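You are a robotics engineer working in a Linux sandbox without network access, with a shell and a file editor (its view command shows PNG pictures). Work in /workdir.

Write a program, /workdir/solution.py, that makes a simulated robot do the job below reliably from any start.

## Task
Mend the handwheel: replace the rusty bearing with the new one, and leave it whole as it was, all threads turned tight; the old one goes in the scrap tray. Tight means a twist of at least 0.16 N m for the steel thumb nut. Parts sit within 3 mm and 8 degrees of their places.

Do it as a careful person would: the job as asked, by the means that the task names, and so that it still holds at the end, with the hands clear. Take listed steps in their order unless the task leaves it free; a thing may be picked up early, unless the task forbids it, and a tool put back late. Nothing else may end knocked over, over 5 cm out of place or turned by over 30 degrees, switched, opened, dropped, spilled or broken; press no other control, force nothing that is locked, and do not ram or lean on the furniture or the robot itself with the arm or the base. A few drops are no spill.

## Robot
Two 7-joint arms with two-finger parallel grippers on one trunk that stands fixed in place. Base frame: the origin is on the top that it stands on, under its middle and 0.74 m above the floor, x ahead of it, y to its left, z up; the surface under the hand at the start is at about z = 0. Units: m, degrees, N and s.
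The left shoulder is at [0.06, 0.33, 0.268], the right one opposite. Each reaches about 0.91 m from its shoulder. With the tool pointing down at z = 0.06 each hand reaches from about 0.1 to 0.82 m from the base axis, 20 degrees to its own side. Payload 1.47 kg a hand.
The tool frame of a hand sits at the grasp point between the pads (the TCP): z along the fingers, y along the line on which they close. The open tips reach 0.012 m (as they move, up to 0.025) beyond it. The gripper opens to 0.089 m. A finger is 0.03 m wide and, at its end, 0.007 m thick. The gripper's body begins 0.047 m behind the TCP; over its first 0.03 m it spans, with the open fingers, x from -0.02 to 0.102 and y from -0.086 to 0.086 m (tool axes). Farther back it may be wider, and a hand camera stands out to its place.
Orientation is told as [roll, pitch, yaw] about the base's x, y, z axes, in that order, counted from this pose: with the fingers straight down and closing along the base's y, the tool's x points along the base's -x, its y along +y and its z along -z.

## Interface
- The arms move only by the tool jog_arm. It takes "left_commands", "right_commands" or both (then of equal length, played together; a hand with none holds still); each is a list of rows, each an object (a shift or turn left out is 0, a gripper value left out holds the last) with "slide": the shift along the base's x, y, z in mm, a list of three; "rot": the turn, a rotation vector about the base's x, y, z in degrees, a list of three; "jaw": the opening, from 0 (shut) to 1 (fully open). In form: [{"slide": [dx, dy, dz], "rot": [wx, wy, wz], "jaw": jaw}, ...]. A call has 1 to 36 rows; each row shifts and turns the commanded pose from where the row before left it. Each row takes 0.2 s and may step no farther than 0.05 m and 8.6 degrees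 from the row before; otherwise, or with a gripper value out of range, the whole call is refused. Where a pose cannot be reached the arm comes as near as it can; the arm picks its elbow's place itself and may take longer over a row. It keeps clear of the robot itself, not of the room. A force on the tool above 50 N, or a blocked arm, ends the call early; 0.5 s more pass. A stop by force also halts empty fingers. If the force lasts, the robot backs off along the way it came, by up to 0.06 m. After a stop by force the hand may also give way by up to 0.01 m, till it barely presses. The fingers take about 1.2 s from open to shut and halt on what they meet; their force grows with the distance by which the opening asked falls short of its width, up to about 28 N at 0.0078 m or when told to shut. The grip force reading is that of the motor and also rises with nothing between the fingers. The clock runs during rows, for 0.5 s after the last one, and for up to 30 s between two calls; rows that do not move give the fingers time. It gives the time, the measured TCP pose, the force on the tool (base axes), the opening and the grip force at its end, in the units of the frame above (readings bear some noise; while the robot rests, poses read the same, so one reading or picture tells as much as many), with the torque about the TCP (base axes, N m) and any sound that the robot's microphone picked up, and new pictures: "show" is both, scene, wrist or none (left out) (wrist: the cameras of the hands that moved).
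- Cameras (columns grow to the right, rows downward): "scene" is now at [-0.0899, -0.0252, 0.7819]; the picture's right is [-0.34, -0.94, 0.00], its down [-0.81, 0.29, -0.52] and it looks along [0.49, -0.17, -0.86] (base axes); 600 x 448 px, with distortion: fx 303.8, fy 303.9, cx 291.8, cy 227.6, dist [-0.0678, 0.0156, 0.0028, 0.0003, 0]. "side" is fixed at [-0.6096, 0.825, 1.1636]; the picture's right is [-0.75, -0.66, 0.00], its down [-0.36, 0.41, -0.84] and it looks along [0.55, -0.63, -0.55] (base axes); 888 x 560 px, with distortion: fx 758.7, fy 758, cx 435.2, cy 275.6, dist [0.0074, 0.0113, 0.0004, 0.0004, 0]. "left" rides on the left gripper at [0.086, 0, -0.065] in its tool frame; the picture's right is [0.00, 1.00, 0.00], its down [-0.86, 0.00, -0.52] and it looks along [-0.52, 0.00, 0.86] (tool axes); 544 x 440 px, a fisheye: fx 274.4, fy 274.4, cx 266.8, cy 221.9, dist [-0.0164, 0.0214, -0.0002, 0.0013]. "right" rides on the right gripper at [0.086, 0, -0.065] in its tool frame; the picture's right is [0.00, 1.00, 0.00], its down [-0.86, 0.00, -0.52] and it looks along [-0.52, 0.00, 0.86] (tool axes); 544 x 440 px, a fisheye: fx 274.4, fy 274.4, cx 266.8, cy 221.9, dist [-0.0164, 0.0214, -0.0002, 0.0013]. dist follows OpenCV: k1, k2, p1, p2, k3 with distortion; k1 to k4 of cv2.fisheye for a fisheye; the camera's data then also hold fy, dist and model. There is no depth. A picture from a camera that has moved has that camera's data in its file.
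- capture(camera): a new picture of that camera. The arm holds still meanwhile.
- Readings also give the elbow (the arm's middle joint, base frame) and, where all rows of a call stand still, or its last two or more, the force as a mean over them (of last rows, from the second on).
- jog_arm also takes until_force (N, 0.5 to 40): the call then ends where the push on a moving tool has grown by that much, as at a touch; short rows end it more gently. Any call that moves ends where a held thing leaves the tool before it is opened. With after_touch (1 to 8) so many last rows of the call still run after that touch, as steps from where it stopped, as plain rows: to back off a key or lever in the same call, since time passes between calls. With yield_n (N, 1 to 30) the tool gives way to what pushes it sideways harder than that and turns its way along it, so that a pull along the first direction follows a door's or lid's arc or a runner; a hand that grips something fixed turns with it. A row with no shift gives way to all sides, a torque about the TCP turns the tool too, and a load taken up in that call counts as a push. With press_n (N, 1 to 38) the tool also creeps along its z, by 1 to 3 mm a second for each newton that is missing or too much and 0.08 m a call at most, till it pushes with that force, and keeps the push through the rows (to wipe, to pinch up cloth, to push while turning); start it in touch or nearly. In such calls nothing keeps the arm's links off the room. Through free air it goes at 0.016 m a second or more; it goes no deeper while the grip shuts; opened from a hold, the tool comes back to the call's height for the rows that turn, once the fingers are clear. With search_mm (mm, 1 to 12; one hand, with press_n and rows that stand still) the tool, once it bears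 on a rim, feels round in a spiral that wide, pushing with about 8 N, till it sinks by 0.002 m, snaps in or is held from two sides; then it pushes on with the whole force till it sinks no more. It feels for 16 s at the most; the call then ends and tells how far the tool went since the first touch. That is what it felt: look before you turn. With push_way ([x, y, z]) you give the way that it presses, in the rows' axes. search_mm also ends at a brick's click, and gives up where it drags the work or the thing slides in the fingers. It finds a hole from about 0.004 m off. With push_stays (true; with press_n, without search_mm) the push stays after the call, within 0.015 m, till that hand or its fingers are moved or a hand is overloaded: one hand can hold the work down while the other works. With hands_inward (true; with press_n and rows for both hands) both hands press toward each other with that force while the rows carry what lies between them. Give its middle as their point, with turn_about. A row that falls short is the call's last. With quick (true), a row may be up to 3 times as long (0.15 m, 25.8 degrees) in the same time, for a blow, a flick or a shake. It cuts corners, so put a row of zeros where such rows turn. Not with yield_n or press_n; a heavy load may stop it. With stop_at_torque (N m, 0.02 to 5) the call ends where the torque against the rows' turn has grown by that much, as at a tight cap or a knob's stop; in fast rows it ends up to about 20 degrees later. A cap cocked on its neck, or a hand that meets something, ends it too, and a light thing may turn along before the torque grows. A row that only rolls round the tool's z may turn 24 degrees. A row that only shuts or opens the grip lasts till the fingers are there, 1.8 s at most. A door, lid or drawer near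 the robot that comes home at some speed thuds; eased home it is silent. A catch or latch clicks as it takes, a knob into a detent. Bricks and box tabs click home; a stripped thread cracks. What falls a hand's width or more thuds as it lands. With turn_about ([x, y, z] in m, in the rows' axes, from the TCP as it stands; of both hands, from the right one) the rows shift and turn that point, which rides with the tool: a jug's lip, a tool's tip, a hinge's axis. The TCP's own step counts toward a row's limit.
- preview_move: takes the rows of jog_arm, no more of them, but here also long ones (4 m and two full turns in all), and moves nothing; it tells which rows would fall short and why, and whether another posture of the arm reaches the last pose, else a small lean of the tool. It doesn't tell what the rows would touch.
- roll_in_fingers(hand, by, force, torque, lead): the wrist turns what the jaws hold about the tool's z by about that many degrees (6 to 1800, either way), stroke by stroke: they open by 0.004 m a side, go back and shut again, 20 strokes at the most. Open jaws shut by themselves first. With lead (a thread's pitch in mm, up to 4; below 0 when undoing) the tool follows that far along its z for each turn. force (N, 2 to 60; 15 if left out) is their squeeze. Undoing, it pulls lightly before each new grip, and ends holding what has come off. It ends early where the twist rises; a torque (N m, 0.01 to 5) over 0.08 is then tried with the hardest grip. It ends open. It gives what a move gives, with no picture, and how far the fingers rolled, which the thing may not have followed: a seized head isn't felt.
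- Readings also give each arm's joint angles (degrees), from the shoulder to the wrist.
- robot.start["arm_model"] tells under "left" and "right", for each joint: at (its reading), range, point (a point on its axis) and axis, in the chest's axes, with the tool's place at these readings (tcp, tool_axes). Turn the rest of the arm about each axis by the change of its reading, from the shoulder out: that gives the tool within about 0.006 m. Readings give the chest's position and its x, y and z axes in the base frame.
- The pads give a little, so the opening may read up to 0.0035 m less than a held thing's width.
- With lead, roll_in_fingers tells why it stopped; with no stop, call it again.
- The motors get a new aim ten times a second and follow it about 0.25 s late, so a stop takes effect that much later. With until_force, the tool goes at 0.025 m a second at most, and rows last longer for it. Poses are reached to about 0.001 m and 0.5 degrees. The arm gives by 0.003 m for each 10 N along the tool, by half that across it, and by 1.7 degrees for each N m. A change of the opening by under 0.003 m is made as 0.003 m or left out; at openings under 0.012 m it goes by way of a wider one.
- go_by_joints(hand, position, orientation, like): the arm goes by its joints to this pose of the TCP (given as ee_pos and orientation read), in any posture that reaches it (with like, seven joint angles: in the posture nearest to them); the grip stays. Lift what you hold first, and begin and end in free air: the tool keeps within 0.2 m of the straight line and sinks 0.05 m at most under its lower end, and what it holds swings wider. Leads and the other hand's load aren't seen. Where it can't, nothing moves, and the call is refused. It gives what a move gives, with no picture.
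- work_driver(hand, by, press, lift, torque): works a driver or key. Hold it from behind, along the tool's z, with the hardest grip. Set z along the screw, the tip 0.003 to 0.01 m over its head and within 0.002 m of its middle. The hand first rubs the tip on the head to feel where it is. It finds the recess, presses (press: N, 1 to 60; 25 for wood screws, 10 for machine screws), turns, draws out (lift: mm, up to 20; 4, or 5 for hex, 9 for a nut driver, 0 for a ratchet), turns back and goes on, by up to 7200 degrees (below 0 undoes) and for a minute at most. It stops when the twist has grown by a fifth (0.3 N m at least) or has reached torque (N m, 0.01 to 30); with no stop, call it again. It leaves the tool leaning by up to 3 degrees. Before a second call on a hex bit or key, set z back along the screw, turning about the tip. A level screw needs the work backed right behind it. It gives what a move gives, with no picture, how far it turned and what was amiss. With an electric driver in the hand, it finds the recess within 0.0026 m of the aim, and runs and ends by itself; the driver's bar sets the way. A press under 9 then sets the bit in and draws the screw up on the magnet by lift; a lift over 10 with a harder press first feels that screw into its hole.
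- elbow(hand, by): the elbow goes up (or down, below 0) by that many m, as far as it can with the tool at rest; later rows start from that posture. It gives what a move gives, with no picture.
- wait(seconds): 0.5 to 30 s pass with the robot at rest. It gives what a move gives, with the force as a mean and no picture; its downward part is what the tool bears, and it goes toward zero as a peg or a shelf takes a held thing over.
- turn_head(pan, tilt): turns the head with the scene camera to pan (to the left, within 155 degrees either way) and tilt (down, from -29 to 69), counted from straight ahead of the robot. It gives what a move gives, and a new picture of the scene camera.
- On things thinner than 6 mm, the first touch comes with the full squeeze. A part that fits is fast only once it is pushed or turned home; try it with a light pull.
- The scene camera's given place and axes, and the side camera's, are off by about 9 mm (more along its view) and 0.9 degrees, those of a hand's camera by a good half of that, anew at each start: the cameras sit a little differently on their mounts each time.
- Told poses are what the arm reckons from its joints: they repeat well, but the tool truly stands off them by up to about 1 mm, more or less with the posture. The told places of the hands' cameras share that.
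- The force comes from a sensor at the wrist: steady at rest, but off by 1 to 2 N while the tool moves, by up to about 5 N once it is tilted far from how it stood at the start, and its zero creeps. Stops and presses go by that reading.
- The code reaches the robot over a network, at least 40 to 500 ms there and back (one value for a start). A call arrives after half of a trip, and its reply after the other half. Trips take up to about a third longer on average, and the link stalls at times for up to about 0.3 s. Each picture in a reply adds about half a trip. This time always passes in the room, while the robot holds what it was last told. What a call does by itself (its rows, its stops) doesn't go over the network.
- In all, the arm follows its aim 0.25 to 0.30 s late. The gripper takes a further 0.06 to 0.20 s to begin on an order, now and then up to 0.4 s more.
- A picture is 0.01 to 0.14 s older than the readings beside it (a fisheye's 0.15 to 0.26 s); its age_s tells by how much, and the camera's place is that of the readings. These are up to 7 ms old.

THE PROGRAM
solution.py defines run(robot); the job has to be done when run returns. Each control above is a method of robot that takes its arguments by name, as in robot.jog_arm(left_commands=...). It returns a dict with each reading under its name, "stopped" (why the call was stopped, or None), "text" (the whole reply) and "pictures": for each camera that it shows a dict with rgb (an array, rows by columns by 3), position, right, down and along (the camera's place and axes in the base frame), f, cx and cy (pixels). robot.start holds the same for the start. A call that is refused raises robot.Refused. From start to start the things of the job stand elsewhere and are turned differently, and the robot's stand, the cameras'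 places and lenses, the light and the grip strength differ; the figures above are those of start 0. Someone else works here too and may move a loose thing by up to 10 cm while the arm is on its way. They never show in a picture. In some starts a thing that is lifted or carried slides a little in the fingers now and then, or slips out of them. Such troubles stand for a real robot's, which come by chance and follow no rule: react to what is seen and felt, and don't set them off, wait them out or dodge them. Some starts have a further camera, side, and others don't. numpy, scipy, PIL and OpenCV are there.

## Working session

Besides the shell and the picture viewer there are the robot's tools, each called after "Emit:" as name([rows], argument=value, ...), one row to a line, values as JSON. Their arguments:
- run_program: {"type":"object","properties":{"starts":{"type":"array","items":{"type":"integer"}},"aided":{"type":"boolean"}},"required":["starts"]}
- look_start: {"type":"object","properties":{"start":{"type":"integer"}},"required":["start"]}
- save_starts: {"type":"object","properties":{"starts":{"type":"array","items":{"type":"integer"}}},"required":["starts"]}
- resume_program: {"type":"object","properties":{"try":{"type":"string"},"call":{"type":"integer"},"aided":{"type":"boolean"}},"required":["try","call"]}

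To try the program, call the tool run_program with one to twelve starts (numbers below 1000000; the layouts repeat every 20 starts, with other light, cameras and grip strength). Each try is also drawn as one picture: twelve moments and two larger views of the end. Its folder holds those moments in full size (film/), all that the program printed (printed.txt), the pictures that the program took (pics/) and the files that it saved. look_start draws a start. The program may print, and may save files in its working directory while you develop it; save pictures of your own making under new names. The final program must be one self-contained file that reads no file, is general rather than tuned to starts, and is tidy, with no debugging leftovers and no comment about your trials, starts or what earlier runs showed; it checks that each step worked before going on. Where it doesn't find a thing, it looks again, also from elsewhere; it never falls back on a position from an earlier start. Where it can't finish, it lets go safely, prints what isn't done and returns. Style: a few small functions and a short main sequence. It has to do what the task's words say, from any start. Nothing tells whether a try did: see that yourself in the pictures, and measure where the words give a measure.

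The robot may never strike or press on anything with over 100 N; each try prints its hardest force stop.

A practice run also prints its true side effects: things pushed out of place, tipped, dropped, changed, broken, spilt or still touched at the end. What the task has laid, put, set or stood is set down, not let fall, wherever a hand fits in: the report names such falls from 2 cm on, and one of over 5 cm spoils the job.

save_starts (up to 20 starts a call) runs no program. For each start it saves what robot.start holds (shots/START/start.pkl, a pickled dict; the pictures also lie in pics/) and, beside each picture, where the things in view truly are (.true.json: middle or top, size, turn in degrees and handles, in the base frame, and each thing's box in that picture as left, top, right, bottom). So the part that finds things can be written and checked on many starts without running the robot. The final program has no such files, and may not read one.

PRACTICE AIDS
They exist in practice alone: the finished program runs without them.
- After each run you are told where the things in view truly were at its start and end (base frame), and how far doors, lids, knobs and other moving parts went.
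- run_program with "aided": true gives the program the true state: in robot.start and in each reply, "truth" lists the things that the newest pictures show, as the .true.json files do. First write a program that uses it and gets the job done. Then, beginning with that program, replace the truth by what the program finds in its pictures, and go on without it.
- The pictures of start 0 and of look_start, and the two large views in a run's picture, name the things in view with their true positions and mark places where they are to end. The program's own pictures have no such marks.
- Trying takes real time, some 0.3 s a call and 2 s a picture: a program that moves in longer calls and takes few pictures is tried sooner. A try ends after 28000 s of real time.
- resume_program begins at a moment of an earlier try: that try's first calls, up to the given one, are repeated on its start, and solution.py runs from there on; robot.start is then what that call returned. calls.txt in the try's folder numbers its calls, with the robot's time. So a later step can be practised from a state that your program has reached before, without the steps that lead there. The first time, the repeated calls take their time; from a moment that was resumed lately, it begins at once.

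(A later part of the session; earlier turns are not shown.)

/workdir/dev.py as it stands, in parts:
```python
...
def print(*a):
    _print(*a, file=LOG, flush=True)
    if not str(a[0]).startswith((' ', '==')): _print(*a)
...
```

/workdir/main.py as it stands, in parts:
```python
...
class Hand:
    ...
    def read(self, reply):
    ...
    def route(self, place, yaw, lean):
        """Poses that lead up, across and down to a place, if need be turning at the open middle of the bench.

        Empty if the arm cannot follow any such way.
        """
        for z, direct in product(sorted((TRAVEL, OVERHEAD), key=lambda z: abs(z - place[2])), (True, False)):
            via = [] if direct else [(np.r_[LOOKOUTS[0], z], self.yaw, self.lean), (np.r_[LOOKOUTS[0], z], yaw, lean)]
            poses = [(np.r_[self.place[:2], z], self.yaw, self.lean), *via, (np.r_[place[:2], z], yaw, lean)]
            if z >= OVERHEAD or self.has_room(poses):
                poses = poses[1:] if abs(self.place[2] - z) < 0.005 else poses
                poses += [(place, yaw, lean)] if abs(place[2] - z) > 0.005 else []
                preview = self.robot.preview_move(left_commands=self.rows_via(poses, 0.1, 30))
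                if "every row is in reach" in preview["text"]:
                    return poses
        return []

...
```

Emit:
run_program(starts=[156,157,158,159,160,161,162,163,164,165,166,167], aided=false)

```text
start 156: the program ran to its end; ended at 607 s after 370 calls; force stops 0; side effects: none; picture: runs/050_start156/film.png
truly, at the start (base frame, m): new bearing middle [0.228, -0.106, 0.007], turned 142.0 degrees; graduated dial middle [0.282, 0.07, 0.086], turned -90.0 degrees; red handwheel middle [0.282, 0.07, 0.13], turned -90.0 degrees; brass washer middle [0.282, 0.07, 0.125], turned -90.0 degrees; steel thumb nut middle [0.282, 0.07, 0.136], turned -90.0 degrees; rusty bearing middle [0.282, 0.07, 0.057], turned -90.0 degrees; scrap tray top [0.452, -0.12, 0.004], turned 90.0 degrees; scrap tray middle [0.452, -0.12, 0.012], turned -90.0 degrees; handwheel leaflet middle [0.595, 0.181, 0.133], turned -82.0 degrees
truly, at the end (base frame, m): new bearing middle [0.282, 0.07, 0.057], turned 162.0 degrees; graduated dial middle [0.282, 0.07, 0.086], turned -90.0 degrees; red handwheel middle [0.282, 0.07, 0.13], turned -90.0 degrees; brass washer middle [0.283, 0.07, 0.125], turned -89.0 degrees; steel thumb nut middle [0.282, 0.07, 0.136], turned -43.0 degrees; rusty bearing middle [0.452, -0.119, 0.011], turned 75.0 degrees; scrap tray top [0.452, -0.12, 0.004], turned 90.0 degrees; handwheel leaflet middle [0.595, 0.181, 0.133], turned -82.0 degrees; scrap tray middle [0.452, -0.12, 0.012], turned -90.0 degrees

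start 157: the program ran to its end; ended at 638 s after 377 calls; force stops 0; side effects: none; picture: runs/050_start157/film.png
truly, at the start (base frame, m): new bearing middle [0.338, -0.041, 0.007], turned 91.0 degrees; graduated dial middle [0.282, 0.07, 0.086], turned -90.0 degrees; red handwheel middle [0.282, 0.07, 0.13], turned -90.0 degrees; brass washer middle [0.282, 0.07, 0.125], turned -90.0 degrees; steel thumb nut middle [0.282, 0.07, 0.136], turned -90.0 degrees; rusty bearing middle [0.282, 0.07, 0.057], turned -90.0 degrees; scrap tray top [0.452, -0.12, 0.004], turned 90.0 degrees; handwheel leaflet middle [0.586, 0.186, 0.133], turned -104.0 degrees; scrap tray middle [0.452, -0.12, 0.012], turned -90.0 degrees
truly, at the end (base frame, m): new bearing middle [0.282, 0.07, 0.057], turned -100.0 degrees; graduated dial middle [0.282, 0.07, 0.086], turned -92.0 degrees; red handwheel middle [0.282, 0.07, 0.13], turned -91.0 degrees; brass washer middle [0.283, 0.07, 0.125], turned -89.0 degrees; steel thumb nut middle [0.282, 0.07, 0.136], turned -44.0 degrees; rusty bearing middle [0.45, -0.12, 0.011], turned 45.0 degrees; scrap tray top [0.452, -0.12, 0.004], turned 90.0 degrees; handwheel leaflet middle [0.586, 0.186, 0.133], turned -104.0 degrees; scrap tray middle [0.452, -0.12, 0.012], turned -90.0 degrees

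start 158: the program ran to its end; ended at 799 s after 407 calls; force stops 0; side effects: none; picture: runs/050_start158/film.png
truly, at the start (base frame, m): new bearing middle [0.324, -0.06, 0.007], turned 106.0 degrees; graduated dial middle [0.232, -0.13, 0.086], turned -90.0 degrees; red handwheel middle [0.232, -0.13, 0.13], turned -90.0 degrees; brass washer middle [0.232, -0.13, 0.125], turned -90.0 degrees; steel thumb nut middle [0.232, -0.13, 0.136], turned -90.0 degrees; rusty bearing middle [0.232, -0.13, 0.057], turned -90.0 degrees; scrap tray top [0.31, -0.261, 0.004], turned -78.0 degrees; handwheel leaflet middle [0.533, -0.059, 0.133], turned -88.0 degrees; scrap tray middle [0.31, -0.261, 0.012], turned 102.0 degrees
truly, at the end (base frame, m): new bearing middle [0.232, -0.13, 0.057], turned 78.0 degrees; graduated dial middle [0.232, -0.13, 0.086], turned -91.0 degrees; red handwheel middle [0.232, -0.13, 0.13], turned -90.0 degrees; brass washer middle [0.233, -0.13, 0.125], turned -87.0 degrees; steel thumb nut middle [0.232, -0.13, 0.136], turned -58.0 degrees; rusty bearing middle [0.309, -0.261, 0.011], turned -79.0 degrees; scrap tray top [0.31, -0.261, 0.004], turned -78.0 degrees; scrap tray middle [0.31, -0.261, 0.012], turned 102.0 degrees; handwheel leaflet middle [0.533, -0.059, 0.133], turned -88.0 degrees
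Trying again: the rusty bearing slipped out of the fingers.

start 159: the program ran to its end; ended at 646 s after 386 calls; force stops 0; side effects: none; picture: runs/050_start159/film.png
truly, at the start (base frame, m): new bearing middle [0.283, -0.035, 0.007], turned 108.0 degrees; graduated dial middle [0.282, 0.07, 0.086], turned -90.0 degrees; red handwheel middle [0.282, 0.07, 0.13], turned -90.0 degrees; brass washer middle [0.282, 0.07, 0.125], turned -90.0 degrees; steel thumb nut middle [0.282, 0.07, 0.136], turned -90.0 degrees; rusty bearing middle [0.282, 0.07, 0.057], turned -90.0 degrees; scrap tray top [0.452, -0.12, 0.004], turned 90.0 degrees; handwheel leaflet middle [0.515, 0.183, 0.133], turned -100.0 degrees; scrap tray middle [0.452, -0.12, 0.012], turned -90.0 degrees
truly, at the end (base frame, m): new bearing middle [0.282, 0.07, 0.057], turned 72.0 degrees; graduated dial middle [0.282, 0.07, 0.086], turned -90.0 degrees; red handwheel middle [0.282, 0.07, 0.13], turned -90.0 degrees; brass washer middle [0.282, 0.069, 0.125], turned -89.0 degrees; steel thumb nut middle [0.282, 0.07, 0.136], turned -62.0 degrees; rusty bearing middle [0.452, -0.12, 0.011], turned -120.0 degrees; scrap tray top [0.452, -0.12, 0.004], turned 90.0 degrees; handwheel leaflet middle [0.515, 0.183, 0.133], turned -100.0 degrees; scrap tray middle [0.452, -0.12, 0.012], turned -90.0 degrees
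Trying again: the collar slipped out of the fingers.

start 160: the program ran to its end; ended at 672 s after 367 calls; force stops 0; side effects: none; picture: runs/050_start160/film.png
truly, at the start (base frame, m): new bearing middle [0.209, -0.346, 0.007], turned 44.0 degrees; graduated dial middle [0.282, -0.13, 0.086], turned -90.0 degrees; red handwheel middle [0.282, -0.13, 0.13], turned -90.0 degrees; brass washer middle [0.282, -0.13, 0.125], turned -90.0 degrees; steel thumb nut middle [0.282, -0.13, 0.136], turned -90.0 degrees; rusty bearing middle [0.282, -0.13, 0.057], turned -90.0 degrees; scrap tray top [0.452, -0.32, 0.004], turned 90.0 degrees; scrap tray middle [0.452, -0.32, 0.012], turned -90.0 degrees; handwheel leaflet middle [0.617, -0.057, 0.133], turned -91.0 degrees
truly, at the end (base frame, m): new bearing middle [0.282, -0.13, 0.057], turned 28.0 degrees; graduated dial middle [0.282, -0.13, 0.086], turned -89.0 degrees; red handwheel middle [0.282, -0.13, 0.13], turned -90.0 degrees; brass washer middle [0.283, -0.13, 0.125], turned -89.0 degrees; steel thumb nut middle [0.282, -0.13, 0.136], turned -39.0 degrees; rusty bearing middle [0.454, -0.322, 0.011], turned 50.0 degrees; scrap tray top [0.452, -0.32, 0.004], turned 90.0 degrees; scrap tray middle [0.452, -0.32, 0.012], turned -90.0 degrees; handwheel leaflet middle [0.617, -0.057, 0.133], turned -91.0 degrees

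start 161: the program ran to its end; ended at 666 s after 365 calls; force stops 0; side effects: none; picture: runs/050_start161/film.png
truly, at the start (base frame, m): new bearing middle [0.222, -0.287, 0.007], turned -160.0 degrees; graduated dial middle [0.232, -0.08, 0.086], turned -90.0 degrees; red handwheel middle [0.232, -0.08, 0.13], turned -90.0 degrees; brass washer middle [0.232, -0.08, 0.125], turned -90.0 degrees; steel thumb nut middle [0.232, -0.08, 0.136], turned -90.0 degrees; rusty bearing middle [0.232, -0.08, 0.057], turned -90.0 degrees; scrap tray top [0.402, -0.27, 0.004], turned 90.0 degrees; handwheel leaflet middle [0.583, -0.143, 0.133], turned -93.0 degrees; scrap tray middle [0.402, -0.27, 0.012], turned -90.0 degrees
truly, at the end (base frame, m): new bearing middle [0.232, -0.08, 0.057], turned -167.0 degrees; graduated dial middle [0.232, -0.08, 0.086], turned -90.0 degrees; red handwheel middle [0.232, -0.08, 0.13], turned -90.0 degrees; brass washer middle [0.233, -0.08, 0.125], turned -89.0 degrees; steel thumb nut middle [0.232, -0.08, 0.136], turned -57.0 degrees; rusty bearing middle [0.404, -0.27, 0.011], turned 52.0 degrees; scrap tray top [0.402, -0.27, 0.004], turned 90.0 degrees; scrap tray middle [0.402, -0.27, 0.012], turned -90.0 degrees; handwheel leaflet middle [0.583, -0.143, 0.133], turned -93.0 degrees

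start 162: the program ran to its end; ended at 728 s after 392 calls; force stops 0; side effects: none; picture: runs/050_start162/film.png
truly, at the start (base frame, m): new bearing middle [0.364, -0.016, 0.007], turned 108.0 degrees; graduated dial middle [0.282, 0.07, 0.086], turned -90.0 degrees; red handwheel middle [0.282, 0.07, 0.13], turned -90.0 degrees; brass washer middle [0.282, 0.07, 0.125], turned -90.0 degrees; steel thumb nut middle [0.282, 0.07, 0.136], turned -90.0 degrees; rusty bearing middle [0.282, 0.07, 0.057], turned -90.0 degrees; scrap tray top [0.452, -0.12, 0.004], turned 90.0 degrees; handwheel leaflet middle [0.548, 0.182, 0.133], turned -89.0 degrees; scrap tray middle [0.452, -0.12, 0.012], turned -90.0 degrees; short spacer middle [0.332, 0.445, 0.012], turned -90.0 degrees
truly, at the end (base frame, m): new bearing middle [0.282, 0.07, 0.057], turned -88.0 degrees; graduated dial middle [0.282, 0.07, 0.086], turned -89.0 degrees; red handwheel middle [0.282, 0.07, 0.13], turned -89.0 degrees; brass washer middle [0.283, 0.07, 0.125], turned -136.0 degrees; steel thumb nut middle [0.282, 0.07, 0.136], turned -40.0 degrees; rusty bearing middle [0.452, -0.12, 0.011], turned 60.0 degrees; scrap tray top [0.452, -0.12, 0.004], turned 90.0 degrees; handwheel leaflet middle [0.548, 0.182, 0.133], turned -89.0 degrees; scrap tray middle [0.452, -0.12, 0.012], turned -90.0 degrees
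Trying again: the nut slipped out of the fingers.

start 163: the program ran to its end; ended at 633 s after 371 calls; force stops 0; side effects: none; picture: runs/050_start163/film.png
truly, at the start (base frame, m): new bearing middle [0.267, 0.02, 0.007], turned -111.0 degrees; graduated dial middle [0.232, 0.12, 0.086], turned -90.0 degrees; red handwheel middle [0.232, 0.12, 0.13], turned -90.0 degrees; brass washer middle [0.232, 0.12, 0.125], turned -90.0 degrees; steel thumb nut middle [0.232, 0.12, 0.136], turned -90.0 degrees; rusty bearing middle [0.232, 0.12, 0.057], turned -90.0 degrees; scrap tray top [0.171, -0.125, 0.004], turned -2.0 degrees; handwheel leaflet middle [0.473, 0.061, 0.133], turned -95.0 degrees; scrap tray middle [0.171, -0.125, 0.012], turned 178.0 degrees
truly, at the end (base frame, m): new bearing middle [0.232, 0.12, 0.057], turned 59.0 degrees; graduated dial middle [0.232, 0.12, 0.086], turned -89.0 degrees; red handwheel middle [0.232, 0.12, 0.13], turned -90.0 degrees; brass washer middle [0.232, 0.12, 0.125], turned -89.0 degrees; steel thumb nut middle [0.232, 0.12, 0.136], turned -48.0 degrees; rusty bearing middle [0.171, -0.127, 0.011], turned -40.0 degrees; scrap tray top [0.171, -0.125, 0.004], turned -2.0 degrees; handwheel leaflet middle [0.473, 0.061, 0.133], turned -95.0 degrees; scrap tray middle [0.171, -0.125, 0.012], turned 178.0 degrees

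start 164: the program ran to its end; ended at 668 s after 373 calls; force stops 0; side effects: none; picture: runs/050_start164/film.png
truly, at the start (base frame, m): new bearing middle [0.092, -0.037, 0.007], turned -113.0 degrees; graduated dial middle [0.232, 0.12, 0.086], turned -90.0 degrees; red handwheel middle [0.232, 0.12, 0.13], turned -90.0 degrees; brass washer middle [0.232, 0.12, 0.125], turned -90.0 degrees; steel thumb nut middle [0.232, 0.12, 0.136], turned -90.0 degrees; rusty bearing middle [0.232, 0.12, 0.057], turned -90.0 degrees; scrap tray top [0.257, -0.097, 0.004], turned 34.0 degrees; handwheel leaflet middle [0.482, 0.126, 0.133], turned -85.0 degrees; scrap tray middle [0.257, -0.097, 0.012], turned -146.0 degrees
truly, at the end (base frame, m): new bearing middle [0.232, 0.12, 0.057], turned -79.0 degrees; graduated dial middle [0.232, 0.12, 0.086], turned -91.0 degrees; red handwheel middle [0.232, 0.12, 0.13], turned -90.0 degrees; brass washer middle [0.232, 0.12, 0.125], turned -89.0 degrees; steel thumb nut middle [0.232, 0.12, 0.136], turned -56.0 degrees; rusty bearing middle [0.259, -0.098, 0.011], turned 31.0 degrees; scrap tray top [0.257, -0.097, 0.004], turned 34.0 degrees; handwheel leaflet middle [0.482, 0.126, 0.133], turned -85.0 degrees; scrap tray middle [0.257, -0.097, 0.012], turned -146.0 degrees

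start 165: the program ran to its end; ended at 669 s after 396 calls; force stops 0; side effects: none; picture: runs/050_start165/film.png
truly, at the start (base frame, m): new bearing middle [0.297, -0.096, 0.007], turned 38.0 degrees; graduated dial middle [0.232, -0.03, 0.086], turned -90.0 degrees; red handwheel middle [0.232, -0.03, 0.13], turned -90.0 degrees; brass washer middle [0.232, -0.03, 0.125], turned -90.0 degrees; steel thumb nut middle [0.232, -0.03, 0.136], turned -90.0 degrees; rusty bearing middle [0.232, -0.03, 0.057], turned -90.0 degrees; scrap tray top [0.402, -0.22, 0.004], turned 90.0 degrees; scrap tray middle [0.402, -0.22, 0.012], turned -90.0 degrees; handwheel leaflet middle [0.573, -0.137, 0.133], turned -91.0 degrees
truly, at the end (base frame, m): new bearing middle [0.232, -0.03, 0.057], turned 64.0 degrees; graduated dial middle [0.232, -0.03, 0.086], turned -90.0 degrees; red handwheel middle [0.232, -0.03, 0.13], turned -90.0 degrees; brass washer middle [0.232, -0.03, 0.125], turned -89.0 degrees; steel thumb nut middle [0.232, -0.03, 0.136], turned -55.0 degrees; rusty bearing middle [0.403, -0.22, 0.011], turned 52.0 degrees; scrap tray top [0.402, -0.22, 0.004], turned 90.0 degrees; scrap tray middle [0.402, -0.22, 0.012], turned -90.0 degrees; handwheel leaflet middle [0.573, -0.137, 0.133], turned -91.0 degrees
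Trying again: the new bearing had to be moved first.

start 166: the program ran to its end; ended at 628 s after 371 calls; force stops 0; side effects: none; picture: runs/050_start166/film.png
truly, at the start (base frame, m): new bearing middle [0.238, -0.01, 0.007], turned -114.0 degrees; graduated dial middle [0.282, 0.07, 0.086], turned -90.0 degrees; red handwheel middle [0.282, 0.07, 0.13], turned -90.0 degrees; brass washer middle [0.282, 0.07, 0.125], turned -90.0 degrees; steel thumb nut middle [0.282, 0.07, 0.136], turned -90.0 degrees; rusty bearing middle [0.282, 0.07, 0.057], turned -90.0 degrees; scrap tray top [0.452, -0.12, 0.004], turned 90.0 degrees; scrap tray middle [0.452, -0.12, 0.012], turned -90.0 degrees; handwheel leaflet middle [0.623, 0.062, 0.133], turned -88.0 degrees
truly, at the end (base frame, m): new bearing middle [0.282, 0.07, 0.057], turned 64.0 degrees; graduated dial middle [0.282, 0.07, 0.086], turned -91.0 degrees; red handwheel middle [0.282, 0.07, 0.13], turned -90.0 degrees; brass washer middle [0.282, 0.07, 0.125], turned -80.0 degrees; steel thumb nut middle [0.282, 0.07, 0.136], turned -41.0 degrees; rusty bearing middle [0.453, -0.12, 0.011], turned 60.0 degrees; scrap tray top [0.452, -0.12, 0.004], turned 90.0 degrees; scrap tray middle [0.452, -0.12, 0.012], turned -90.0 degrees; handwheel leaflet middle [0.623, 0.062, 0.133], turned -88.0 degrees

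start 167: the program ran to its end; ended at 675 s after 403 calls; force stops 0; side effects: none; picture: runs/050_start167/film.png
truly, at the start (base frame, m): new bearing middle [0.218, -0.161, 0.007], turned -73.0 degrees; graduated dial middle [0.232, 0.12, 0.086], turned -90.0 degrees; red handwheel middle [0.232, 0.12, 0.13], turned -90.0 degrees; brass washer middle [0.232, 0.12, 0.125], turned -90.0 degrees; steel thumb nut middle [0.232, 0.12, 0.136], turned -90.0 degrees; rusty bearing middle [0.232, 0.12, 0.057], turned -90.0 degrees; scrap tray top [0.402, -0.07, 0.004], turned 90.0 degrees; handwheel leaflet middle [0.524, 0.229, 0.133], turned -102.0 degrees; scrap tray middle [0.402, -0.07, 0.012], turned -90.0 degrees
truly, at the end (base frame, m): new bearing middle [0.232, 0.12, 0.057], turned -112.0 degrees; graduated dial middle [0.232, 0.12, 0.086], turned -90.0 degrees; red handwheel middle [0.232, 0.12, 0.13], turned -90.0 degrees; brass washer middle [0.233, 0.119, 0.125], turned -88.0 degrees; steel thumb nut middle [0.232, 0.12, 0.136], turned -49.0 degrees; rusty bearing middle [0.402, -0.071, 0.011], turned 77.0 degrees; scrap tray top [0.402, -0.07, 0.004], turned 90.0 degrees; handwheel leaflet middle [0.524, 0.229, 0.133], turned -102.0 degrees; scrap tray middle [0.402, -0.07, 0.012], turned -90.0 degrees
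```

Emit:
run_program(starts=[5008,17009,33010,70011,120012,250013,404014,555015,610000,777003,888005,999018], aided=false)

```text
start 5008: the program ran to its end; ended at 759 s after 373 calls; force stops 0; side effects: none; picture: runs/051_start5008/film.png
truly, at the start (base frame, m): new bearing middle [0.357, -0.009, 0.007], turned 178.0 degrees; graduated dial middle [0.282, 0.07, 0.086], turned -90.0 degrees; red handwheel middle [0.282, 0.07, 0.13], turned -90.0 degrees; brass washer middle [0.282, 0.07, 0.125], turned -90.0 degrees; steel thumb nut middle [0.282, 0.07, 0.136], turned -90.0 degrees; rusty bearing middle [0.282, 0.07, 0.057], turned -90.0 degrees; scrap tray top [0.452, -0.12, 0.004], turned 90.0 degrees; handwheel leaflet middle [0.538, 0.188, 0.133], turned -90.0 degrees; scrap tray middle [0.452, -0.12, 0.012], turned -90.0 degrees; short spacer middle [0.332, 0.445, 0.012], turned -90.0 degrees
truly, at the end (base frame, m): new bearing middle [0.282, 0.07, 0.057], turned -4.0 degrees; graduated dial middle [0.282, 0.07, 0.086], turned -90.0 degrees; red handwheel middle [0.282, 0.07, 0.13], turned -90.0 degrees; brass washer middle [0.283, 0.07, 0.125], turned 139.0 degrees; steel thumb nut middle [0.282, 0.07, 0.136], turned -47.0 degrees; rusty bearing middle [0.453, -0.121, 0.011], turned 60.0 degrees; scrap tray top [0.452, -0.12, 0.004], turned 90.0 degrees; handwheel leaflet middle [0.538, 0.188, 0.133], turned -90.0 degrees; scrap tray middle [0.452, -0.12, 0.012], turned -90.0 degrees

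start 17009: the program ran to its end; ended at 658 s after 368 calls; force stops 0; side effects: none; picture: runs/051_start17009/film.png
truly, at the start (base frame, m): new bearing middle [0.227, -0.042, 0.007], turned 33.0 degrees; graduated dial middle [0.282, 0.07, 0.086], turned -90.0 degrees; red handwheel middle [0.282, 0.07, 0.13], turned -90.0 degrees; brass washer middle [0.282, 0.07, 0.125], turned -90.0 degrees; steel thumb nut middle [0.282, 0.07, 0.136], turned -90.0 degrees; rusty bearing middle [0.282, 0.07, 0.057], turned -90.0 degrees; scrap tray top [0.353, -0.079, 0.004], turned -118.0 degrees; scrap tray middle [0.353, -0.079, 0.012], turned 62.0 degrees; handwheel leaflet middle [0.567, -0.003, 0.133], turned -87.0 degrees; short spacer middle [0.332, 0.445, 0.012], turned -90.0 degrees
truly, at the end (base frame, m): new bearing middle [0.282, 0.07, 0.057], turned 52.0 degrees; graduated dial middle [0.282, 0.07, 0.086], turned -91.0 degrees; red handwheel middle [0.282, 0.07, 0.13], turned -90.0 degrees; brass washer middle [0.281, 0.07, 0.125], turned -88.0 degrees; steel thumb nut middle [0.282, 0.07, 0.136], turned -38.0 degrees; rusty bearing middle [0.353, -0.08, 0.011], turned -141.0 degrees; scrap tray top [0.353, -0.079, 0.004], turned -118.0 degrees; scrap tray middle [0.353, -0.079, 0.012], turned 62.0 degrees; handwheel leaflet middle [0.567, -0.003, 0.133], turned -87.0 degrees

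start 33010: the program ran to its end; ended at 637 s after 380 calls; force stops 0; side effects: none; picture: runs/051_start33010/film.png
truly, at the start (base frame, m): new bearing middle [0.372, 0.028, 0.007], turned -74.0 degrees; graduated dial middle [0.282, 0.07, 0.086], turned -90.0 degrees; red handwheel middle [0.282, 0.07, 0.13], turned -90.0 degrees; brass washer middle [0.282, 0.07, 0.125], turned -90.0 degrees; steel thumb nut middle [0.282, 0.07, 0.136], turned -90.0 degrees; rusty bearing middle [0.282, 0.07, 0.057], turned -90.0 degrees; scrap tray top [0.452, -0.12, 0.004], turned 90.0 degrees; scrap tray middle [0.452, -0.12, 0.012], turned -90.0 degrees; handwheel leaflet middle [0.639, 0.143, 0.133], turned -89.0 degrees; short spacer middle [0.332, 0.445, 0.012], turned -90.0 degrees
truly, at the end (base frame, m): new bearing middle [0.282, 0.07, 0.057], turned -67.0 degrees; graduated dial middle [0.282, 0.07, 0.086], turned -94.0 degrees; red handwheel middle [0.282, 0.07, 0.13], turned -90.0 degrees; brass washer middle [0.283, 0.07, 0.125], turned -87.0 degrees; steel thumb nut middle [0.282, 0.07, 0.136], turned -42.0 degrees; rusty bearing middle [0.453, -0.12, 0.011], turned 45.0 degrees; scrap tray top [0.452, -0.12, 0.004], turned 90.0 degrees; scrap tray middle [0.452, -0.12, 0.012], turned -90.0 degrees; handwheel leaflet middle [0.639, 0.143, 0.133], turned -89.0 degrees

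start 70011: the program ran to its end; ended at 726 s after 422 calls; force stops 0; side effects: none; picture: runs/051_start70011/film.png
truly, at the start (base frame, m): new bearing middle [0.282, 0.021, 0.007], turned 25.0 degrees; graduated dial middle [0.182, 0.07, 0.086], turned -90.0 degrees; red handwheel middle [0.182, 0.07, 0.13], turned -90.0 degrees; brass washer middle [0.182, 0.07, 0.125], turned -90.0 degrees; steel thumb nut middle [0.182, 0.07, 0.136], turned -90.0 degrees; rusty bearing middle [0.182, 0.07, 0.057], turned -90.0 degrees; scrap tray top [0.251, -0.101, 0.004], turned -76.0 degrees; handwheel leaflet middle [0.471, 0.053, 0.133], turned -76.0 degrees; scrap tray middle [0.251, -0.101, 0.012], turned 104.0 degrees
truly, at the end (base frame, m): new bearing middle [0.182, 0.07, 0.057], turned -34.0 degrees; graduated dial middle [0.182, 0.07, 0.086], turned -91.0 degrees; red handwheel middle [0.182, 0.07, 0.13], turned -90.0 degrees; brass washer middle [0.182, 0.069, 0.125], turned -89.0 degrees; steel thumb nut middle [0.182, 0.07, 0.136], turned -77.0 degrees; rusty bearing middle [0.251, -0.101, 0.011], turned -92.0 degrees; scrap tray top [0.251, -0.101, 0.004], turned -76.0 degrees; scrap tray middle [0.251, -0.101, 0.012], turned 104.0 degrees; handwheel leaflet middle [0.471, 0.053, 0.133], turned -76.0 degrees
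Trying again: the dial had to be moved first.
Trying again: the dial slipped out of the fingers.

start 120012: the program ran to its end; ended at 244 s after 134 calls; force stops 0; side effects: hw nut on the floor; picture: runs/051_start120012/film.png
truly, at the start (base frame, m): new bearing middle [0.037, -0.175, 0.007], turned -126.0 degrees; graduated dial middle [0.132, 0.02, 0.086], turned -90.0 degrees; red handwheel middle [0.132, 0.02, 0.13], turned -90.0 degrees; brass washer middle [0.132, 0.02, 0.125], turned -90.0 degrees; steel thumb nut middle [0.132, 0.02, 0.136], turned -90.0 degrees; rusty bearing middle [0.132, 0.02, 0.057], turned -90.0 degrees; scrap tray top [0.302, -0.17, 0.004], turned 90.0 degrees; handwheel leaflet middle [0.474, 0.006, 0.133], turned -87.0 degrees; scrap tray middle [0.302, -0.17, 0.012], turned -90.0 degrees
truly, at the end (base frame, m): new bearing middle [0.037, -0.175, 0.007], turned -126.0 degrees; graduated dial middle [0.132, 0.02, 0.086], turned -90.0 degrees; red handwheel middle [0.132, 0.02, 0.13], turned -90.0 degrees; brass washer middle [0.131, 0.021, 0.125], turned -91.0 degrees; steel thumb nut middle [-0.915, 1.208, -0.724], turned 107.0 degrees; scrap tray top [0.302, -0.17, 0.004], turned 90.0 degrees; handwheel leaflet middle [0.474, 0.006, 0.133], turned -87.0 degrees; scrap tray middle [0.302, -0.17, 0.012], turned -90.0 degrees
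Trying again: the nut slipped out of the fingers.
Trying again: the hand finds no room round the nut.
Stopped: the nut lies out of the fingers' reach. Not done: take off the nut, take off the washer, take off the wheel, take off the dial, take off the collar, scrap the rusty bearing, put on the new bearing, put on the collar, put on the dial, put on the wheel, put on the washer, start the nut, tighten the nut, inspect the handwheel.

start 250013: the program ran to its end; ended at 740 s after 385 calls; force stops 0; side effects: none; picture: runs/051_start250013/film.png
truly, at the start (base frame, m): new bearing middle [0.386, -0.128, 0.007], turned -171.0 degrees; black collar middle [0.282, -0.03, 0.07], turned -90.0 degrees; graduated dial middle [0.282, -0.03, 0.086], turned -90.0 degrees; red handwheel middle [0.282, -0.03, 0.13], turned -90.0 degrees; brass washer middle [0.282, -0.03, 0.125], turned -90.0 degrees; steel thumb nut middle [0.282, -0.03, 0.136], turned -90.0 degrees; rusty bearing middle [0.282, -0.03, 0.057], turned -90.0 degrees; scrap tray top [0.231, -0.184, 0.004], turned 85.0 degrees; handwheel leaflet middle [0.589, 0.053, 0.133], turned -85.0 degrees; scrap tray middle [0.231, -0.184, 0.012], turned -95.0 degrees
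truly, at the end (base frame, m): new bearing middle [0.282, -0.03, 0.057], turned 170.0 degrees; black collar middle [0.282, -0.03, 0.07], turned -94.0 degrees; graduated dial middle [0.282, -0.03, 0.086], turned -88.0 degrees; red handwheel middle [0.282, -0.03, 0.13], turned -90.0 degrees; brass washer middle [0.282, -0.03, 0.125], turned -177.0 degrees; steel thumb nut middle [0.282, -0.03, 0.136], turned -51.0 degrees; rusty bearing middle [0.23, -0.184, 0.011], turned -118.0 degrees; scrap tray top [0.231, -0.184, 0.004], turned 85.0 degrees; scrap tray middle [0.231, -0.184, 0.012], turned -95.0 degrees; handwheel leaflet middle [0.589, 0.053, 0.133], turned -85.0 degrees
Trying again: the washer slipped out of the fingers.

start 404014: the program ran to its end; ended at 671 s after 373 calls; force stops 0; side effects: none; picture: runs/051_start404014/film.png
truly, at the start (base frame, m): new bearing middle [0.129, -0.178, 0.007], turned -120.0 degrees; graduated dial middle [0.132, 0.02, 0.086], turned -90.0 degrees; red handwheel middle [0.132, 0.02, 0.13], turned -90.0 degrees; brass washer middle [0.132, 0.02, 0.125], turned -90.0 degrees; steel thumb nut middle [0.132, 0.02, 0.136], turned -90.0 degrees; scrap tray top [0.302, -0.17, 0.004], turned 90.0 degrees; handwheel leaflet middle [0.48, -0.01, 0.133], turned -94.0 degrees; scrap tray middle [0.302, -0.17, 0.012], turned -90.0 degrees
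truly, at the end (base frame, m): new bearing middle [0.132, 0.02, 0.057], turned -145.0 degrees; graduated dial middle [0.132, 0.02, 0.086], turned -90.0 degrees; red handwheel middle [0.132, 0.02, 0.13], turned -90.0 degrees; brass washer middle [0.132, 0.02, 0.125], turned -90.0 degrees; steel thumb nut middle [0.132, 0.02, 0.136], turned -45.0 degrees; rusty bearing middle [0.304, -0.17, 0.011], turned 73.0 degrees; scrap tray top [0.302, -0.17, 0.004], turned 90.0 degrees; scrap tray middle [0.302, -0.17, 0.012], turned -90.0 degrees; handwheel leaflet middle [0.48, -0.01, 0.133], turned -94.0 degrees

start 555015: the program ran to its end; ended at 646 s after 373 calls; force stops 0; side effects: none; picture: runs/051_start555015/film.png
truly, at the start (base frame, m): new bearing middle [0.339, 0.042, 0.007], turned 160.0 degrees; graduated dial middle [0.232, 0.12, 0.086], turned -90.0 degrees; red handwheel middle [0.232, 0.12, 0.13], turned -90.0 degrees; brass washer middle [0.232, 0.12, 0.125], turned -90.0 degrees; steel thumb nut middle [0.232, 0.12, 0.136], turned -90.0 degrees; scrap tray top [0.22, -0.091, 0.004], turned -24.0 degrees; handwheel leaflet middle [0.538, 0.019, 0.133], turned -79.0 degrees; scrap tray middle [0.22, -0.091, 0.012], turned 156.0 degrees
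truly, at the end (base frame, m): new bearing middle [0.232, 0.12, 0.057], turned -54.0 degrees; graduated dial middle [0.232, 0.12, 0.086], turned -91.0 degrees; red handwheel middle [0.232, 0.12, 0.13], turned -90.0 degrees; brass washer middle [0.232, 0.121, 0.125], turned -89.0 degrees; steel thumb nut middle [0.232, 0.12, 0.136], turned -38.0 degrees; rusty bearing middle [0.22, -0.091, 0.011], turned -63.0 degrees; scrap tray top [0.22, -0.091, 0.004], turned -24.0 degrees; scrap tray middle [0.22, -0.091, 0.012], turned 156.0 degrees; handwheel leaflet middle [0.538, 0.019, 0.133], turned -79.0 degrees

start 610000: the program ran to its end; ended at 711 s after 373 calls; force stops 0; side effects: none; picture: runs/051_start610000/film.png
truly, at the start (base frame, m): new bearing middle [0.209, -0.346, 0.007], turned 44.0 degrees; graduated dial middle [0.282, -0.13, 0.086], turned -90.0 degrees; red handwheel middle [0.282, -0.13, 0.13], turned -90.0 degrees; brass washer middle [0.282, -0.13, 0.125], turned -90.0 degrees; steel thumb nut middle [0.282, -0.13, 0.136], turned -90.0 degrees; rusty bearing middle [0.282, -0.13, 0.057], turned -90.0 degrees; scrap tray top [0.452, -0.32, 0.004], turned 90.0 degrees; handwheel leaflet middle [0.617, -0.058, 0.133], turned -91.0 degrees; scrap tray middle [0.452, -0.32, 0.012], turned -90.0 degrees
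truly, at the end (base frame, m): new bearing middle [0.282, -0.13, 0.057], turned 28.0 degrees; graduated dial middle [0.282, -0.13, 0.086], turned -90.0 degrees; red handwheel middle [0.282, -0.13, 0.13], turned -90.0 degrees; brass washer middle [0.282, -0.131, 0.125], turned -88.0 degrees; steel thumb nut middle [0.282, -0.13, 0.136], turned -52.0 degrees; rusty bearing middle [0.453, -0.32, 0.011], turned 51.0 degrees; scrap tray top [0.452, -0.32, 0.004], turned 90.0 degrees; scrap tray middle [0.452, -0.32, 0.012], turned -90.0 degrees; handwheel leaflet middle [0.617, -0.058, 0.133], turned -91.0 degrees

start 777003: the program ran to its end; ended at 701 s after 423 calls; force stops 0; side effects: none; picture: runs/051_start777003/film.png
truly, at the start (base frame, m): new bearing middle [0.267, 0.02, 0.007], turned -111.0 degrees; graduated dial middle [0.232, 0.12, 0.086], turned -90.0 degrees; red handwheel middle [0.232, 0.12, 0.13], turned -90.0 degrees; brass washer middle [0.232, 0.12, 0.125], turned -90.0 degrees; steel thumb nut middle [0.232, 0.12, 0.136], turned -90.0 degrees; rusty bearing middle [0.232, 0.12, 0.057], turned -90.0 degrees; scrap tray top [0.171, -0.125, 0.004], turned -2.0 degrees; handwheel leaflet middle [0.473, 0.061, 0.133], turned -95.0 degrees; scrap tray middle [0.171, -0.125, 0.012], turned 178.0 degrees; short spacer middle [0.282, 0.495, 0.012], turned -90.0 degrees
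truly, at the end (base frame, m): new bearing middle [0.232, 0.12, 0.057], turned 21.0 degrees; graduated dial middle [0.232, 0.12, 0.086], turned -90.0 degrees; red handwheel middle [0.232, 0.12, 0.13], turned -90.0 degrees; brass washer middle [0.233, 0.12, 0.125], turned -69.0 degrees; steel thumb nut middle [0.232, 0.12, 0.136], turned -40.0 degrees; rusty bearing middle [0.172, -0.127, 0.011], turned -36.0 degrees; scrap tray top [0.171, -0.125, 0.004], turned -2.0 degrees; handwheel leaflet middle [0.473, 0.061, 0.133], turned -95.0 degrees; scrap tray middle [0.171, -0.125, 0.012], turned 178.0 degrees
Trying again: the new bearing slipped out of the fingers.
Trying again: the new bearing had to be moved first.

start 888005: the program ran to its end; ended at 651 s after 406 calls; force stops 0; side effects: none; picture: runs/051_start888005/film.png
truly, at the start (base frame, m): new bearing middle [0.297, -0.096, 0.007], turned 38.0 degrees; graduated dial middle [0.232, -0.03, 0.086], turned -90.0 degrees; red handwheel middle [0.232, -0.03, 0.13], turned -90.0 degrees; brass washer middle [0.232, -0.03, 0.125], turned -90.0 degrees; steel thumb nut middle [0.232, -0.03, 0.136], turned -90.0 degrees; rusty bearing middle [0.232, -0.03, 0.057], turned -90.0 degrees; scrap tray top [0.402, -0.22, 0.004], turned 90.0 degrees; handwheel leaflet middle [0.573, -0.137, 0.133], turned -91.0 degrees; scrap tray middle [0.402, -0.22, 0.012], turned -90.0 degrees
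truly, at the end (base frame, m): new bearing middle [0.232, -0.03, 0.057], turned 24.0 degrees; graduated dial middle [0.232, -0.03, 0.086], turned -91.0 degrees; red handwheel middle [0.232, -0.03, 0.13], turned -91.0 degrees; brass washer middle [0.233, -0.03, 0.125], turned -89.0 degrees; steel thumb nut middle [0.232, -0.03, 0.136], turned -52.0 degrees; rusty bearing middle [0.405, -0.221, 0.011], turned 52.0 degrees; scrap tray top [0.402, -0.22, 0.004], turned 90.0 degrees; scrap tray middle [0.402, -0.22, 0.012], turned -90.0 degrees; handwheel leaflet middle [0.573, -0.137, 0.133], turned -91.0 degrees
Trying again: the new bearing had to be moved first.

start 999018: the program ran to its end; ended at 618 s after 366 calls; force stops 0; side effects: none; picture: runs/051_start999018/film.png
truly, at the start (base frame, m): new bearing middle [0.324, -0.06, 0.007], turned 106.0 degrees; graduated dial middle [0.232, -0.13, 0.086], turned -90.0 degrees; red handwheel middle [0.232, -0.13, 0.13], turned -90.0 degrees; brass washer middle [0.232, -0.13, 0.125], turned -90.0 degrees; steel thumb nut middle [0.232, -0.13, 0.136], turned -90.0 degrees; rusty bearing middle [0.232, -0.13, 0.057], turned -90.0 degrees; scrap tray top [0.31, -0.261, 0.004], turned -78.0 degrees; handwheel leaflet middle [0.533, -0.059, 0.133], turned -88.0 degrees; scrap tray middle [0.31, -0.261, 0.012], turned 102.0 degrees
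truly, at the end (base frame, m): new bearing middle [0.232, -0.13, 0.057], turned 78.0 degrees; graduated dial middle [0.232, -0.13, 0.086], turned -90.0 degrees; red handwheel middle [0.232, -0.13, 0.13], turned -90.0 degrees; brass washer middle [0.233, -0.13, 0.125], turned -107.0 degrees; steel thumb nut middle [0.232, -0.13, 0.136], turned -58.0 degrees; rusty bearing middle [0.31, -0.262, 0.011], turned -86.0 degrees; scrap tray top [0.31, -0.261, 0.004], turned -78.0 degrees; scrap tray middle [0.31, -0.261, 0.012], turned 102.0 degrees; handwheel leaflet middle [0.533, -0.059, 0.133], turned -88.0 degrees
```

```bash
cd /workdir && cmp main.py solution.py && cmp solution.py runs/050_start160/solution.py && echo same; grep -nE 'open\(|truth|pickle|imread|imwrite|TODO|DEBUG|start [0-9]' solution.py; grep -n 'print(' solution.py; grep -n '#' solution.py | grep -v -- '-----'; python - <<'EOF'
import ast, re
src = open('solution.py').read(); tree = ast.parse(src)
names = [n.name for n in ast.walk(tree) if isinstance(n, (ast.FunctionDef, ast.ClassDef))] + [a.asname or a.name for n in tree.body if isinstance(n, (ast.Import, ast.ImportFrom)) for a in n.names] + [t.id for n in tree.body if isinstance(n, ast.Assign) for t in n.targets]
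print('unused:', [n for n in names if len(re.findall(r'\b%s\b' % n, src)) < 2 and not n.startswith('__')])
print('longest:', sorted(((n.end_lineno - n.lineno + 1, n.name) for n in ast.walk(tree) if isinstance(n, ast.FunctionDef)), reverse=True)[:5])
EOF
```

```text
same
1143:                print(f"Trying again: {trouble}.")
1190:        print(f"Stopped: {trouble}. Not done: {', '.join(step[0] for step in steps)}.")
1194:        print(f"The hand could not be taken clear: {trouble}.")
19:TRAVEL = 0.21      # height of the hand at which a carried part clears the handwheel
20:OVERHEAD = 0.31    # height of the hand at which it clears everything on the bench
23:LEAD = 0.00125     # of the nut's thread
24:STROKE = 220       # turn of the wrist for each grip on the nut
25:TIGHT = 0.25       # N m, safely over the 0.16 asked for
26:ROCK = -25, 65     # leans of the hand that give a part a quarter turn
27:SWINGS = np.arange(-135, 136, 15)    # turns of the wrist that are tried
32:# Middle and spread of each colour: logs of red/green, blue/green and brightness, less those of the table.
88:    face: tuple                  # inner and outer radius of its top face (the wheel: of its rim)
90:    height: float                # of that face over its foot
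91:    seat: float = 0.0            # height of that face on the spindle
92:    depth: float = 0.0           # how far below that face the finger tips take it
93:    lean: float = 0.0            # of the hand, so that the palm stays off the spindle
94:    keyed: bool = False          # whether it has to go back turned as it was
95:    outline: np.ndarray = None   # given for things that are not round
96:    underside: tuple = None      # radius and level of the rim that shows upside down, if the two sides differ
97:    top: np.ndarray = None       # where the middle of that face was last known to be
105:        self.beside = 1.08 * self.radius + 0.003                 # radius of a ring just outside it
106:        self.width = 2 * self.radius if self.round else 0.034    # the wheel is held by its hub,
107:        self.off_middle = 0.0 if self.round else 0.012           # in the gaps beside the crank's spoke
398:    point: np.ndarray    # the middle of its top face, in the tool's axes
399:    lean: float          # the hand's lean at which it is level
400:    gap: float           # the opening that the fingers need room for
401:    twist: float = 0.0   # its turn less the hand's yaw
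419:        self.fixed = np.zeros(GRID.shape[:2])    # heights of all that stays put on the bench
607:        self.open = None     # where parts are looked for: the farther out, the wider a berth other things get
608:        self.vacant = []     # places where a lost part has been looked for from close by
unused: []
longest: [(25, 'plan'), (21, 'search'), (20, 'run'), (20, 'pick'), (20, 'level_wheel')]
```

View /workdir/runs/051_start120012/film.png

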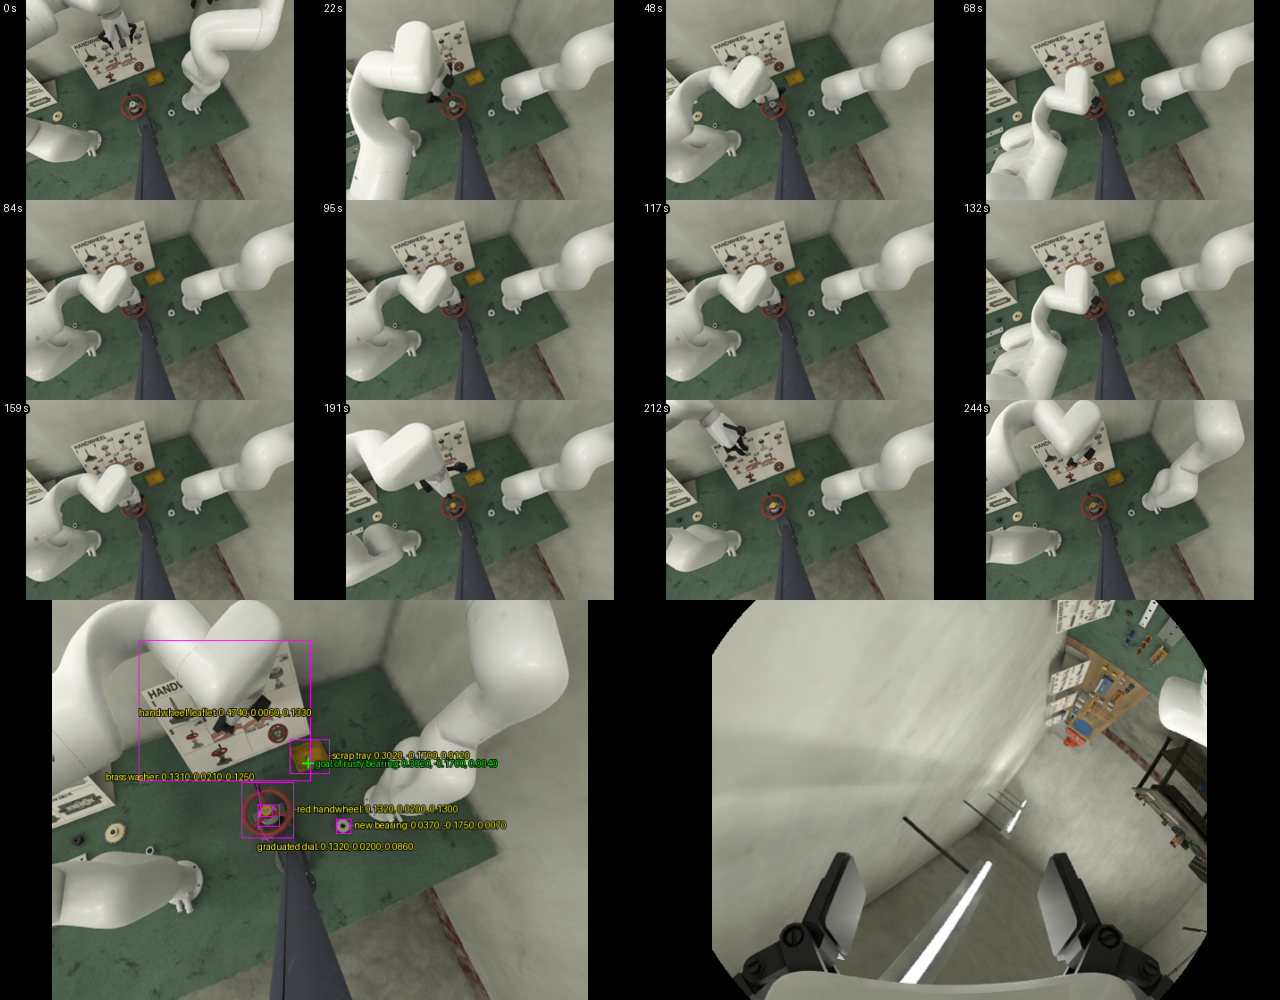

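```bash
cd /workdir && tail -n +62 runs/051_start120012/calls.txt | tr '\n' ';' | sed 's/jog_arm/jog/g; s/preview_move/prev/g'; echo; ls runs/051_start120012/pics/*.png | tr '\n' ' ' | sed 's#runs/051_start120012/pics/##g'; ls runs/051_start120012/film
```

```text
62 127.2 s jog;63 128.8 s jog;64 131.8 s jog;65 133.0 s jog;66 133.9 s jog;67 137.4 s jog;68 139.0 s jog;69 141.9 s jog;70 143.1 s jog;71 144.8 s jog;72 148.9 s jog;73 150.3 s jog;74 153.4 s jog;75 154.5 s jog;76 155.5 s jog;77 158.8 s jog;78 160.2 s jog;79 163.2 s jog;80 164.5 s jog;81 165.9 s jog;82 167.1 s jog;83 168.9 s jog;84 169.2 s prev;85 169.5 s prev;86 171.5 s jog;87 173.1 s elbow;88 174.7 s jog;89 178.4 s jog;90 179.8 s jog;91 180.0 s prev;92 181.8 s jog;93 187.1 s jog;94 187.3 s capture;95 187.7 s prev;96 191.2 s jog;97 191.5 s capture;98 191.9 s prev;99 195.5 s jog;100 195.7 s capture;101 196.4 s prev;102 201.8 s jog;103 203.3 s elbow;104 203.5 s capture;105 203.9 s prev;106 206.0 s jog;107 206.2 s capture;108 206.7 s prev;109 208.5 s jog;110 208.9 s capture;111 209.3 s prev;112 211.7 s jog;113 212.0 s capture;114 212.4 s prev;115 214.4 s jog;116 214.7 s capture;117 215.1 s prev;118 219.1 s jog;119 219.3 s capture;120 219.7 s prev;121 225.1 s jog;122 226.5 s elbow;123 226.8 s capture;124 227.3 s prev;125 231.5 s jog;126 233.5 s elbow;127 233.7 s capture;128 236.2 s go_by_joints;129 237.7 s jog;130 238.7 s jog;131 239.8 s jog;132 240.8 s jog;133 242.8 s jog;134 244.0 s jog;
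000_left.png 000_right.png 000_scene.png 000_side.png 007_left.png 009_left.png 012_left.png 014_left.png 017_left.png 019_left.png 022_left.png 024_left.png 030_left.png 117_left.png 121_left.png 124_left.png 129_left.png 132_left.png 135_left.png 138_left.png 142_left.png 145_left.png 150_left.png 154_left.png 00_0s.png
01_22s.png
02_48s.png
03_68s.png
04_84s.png
05_95s.png
06_117s.png
07_132s.png
08_159s.png
09_191s.png
10_212s.png
11_244s.png
```

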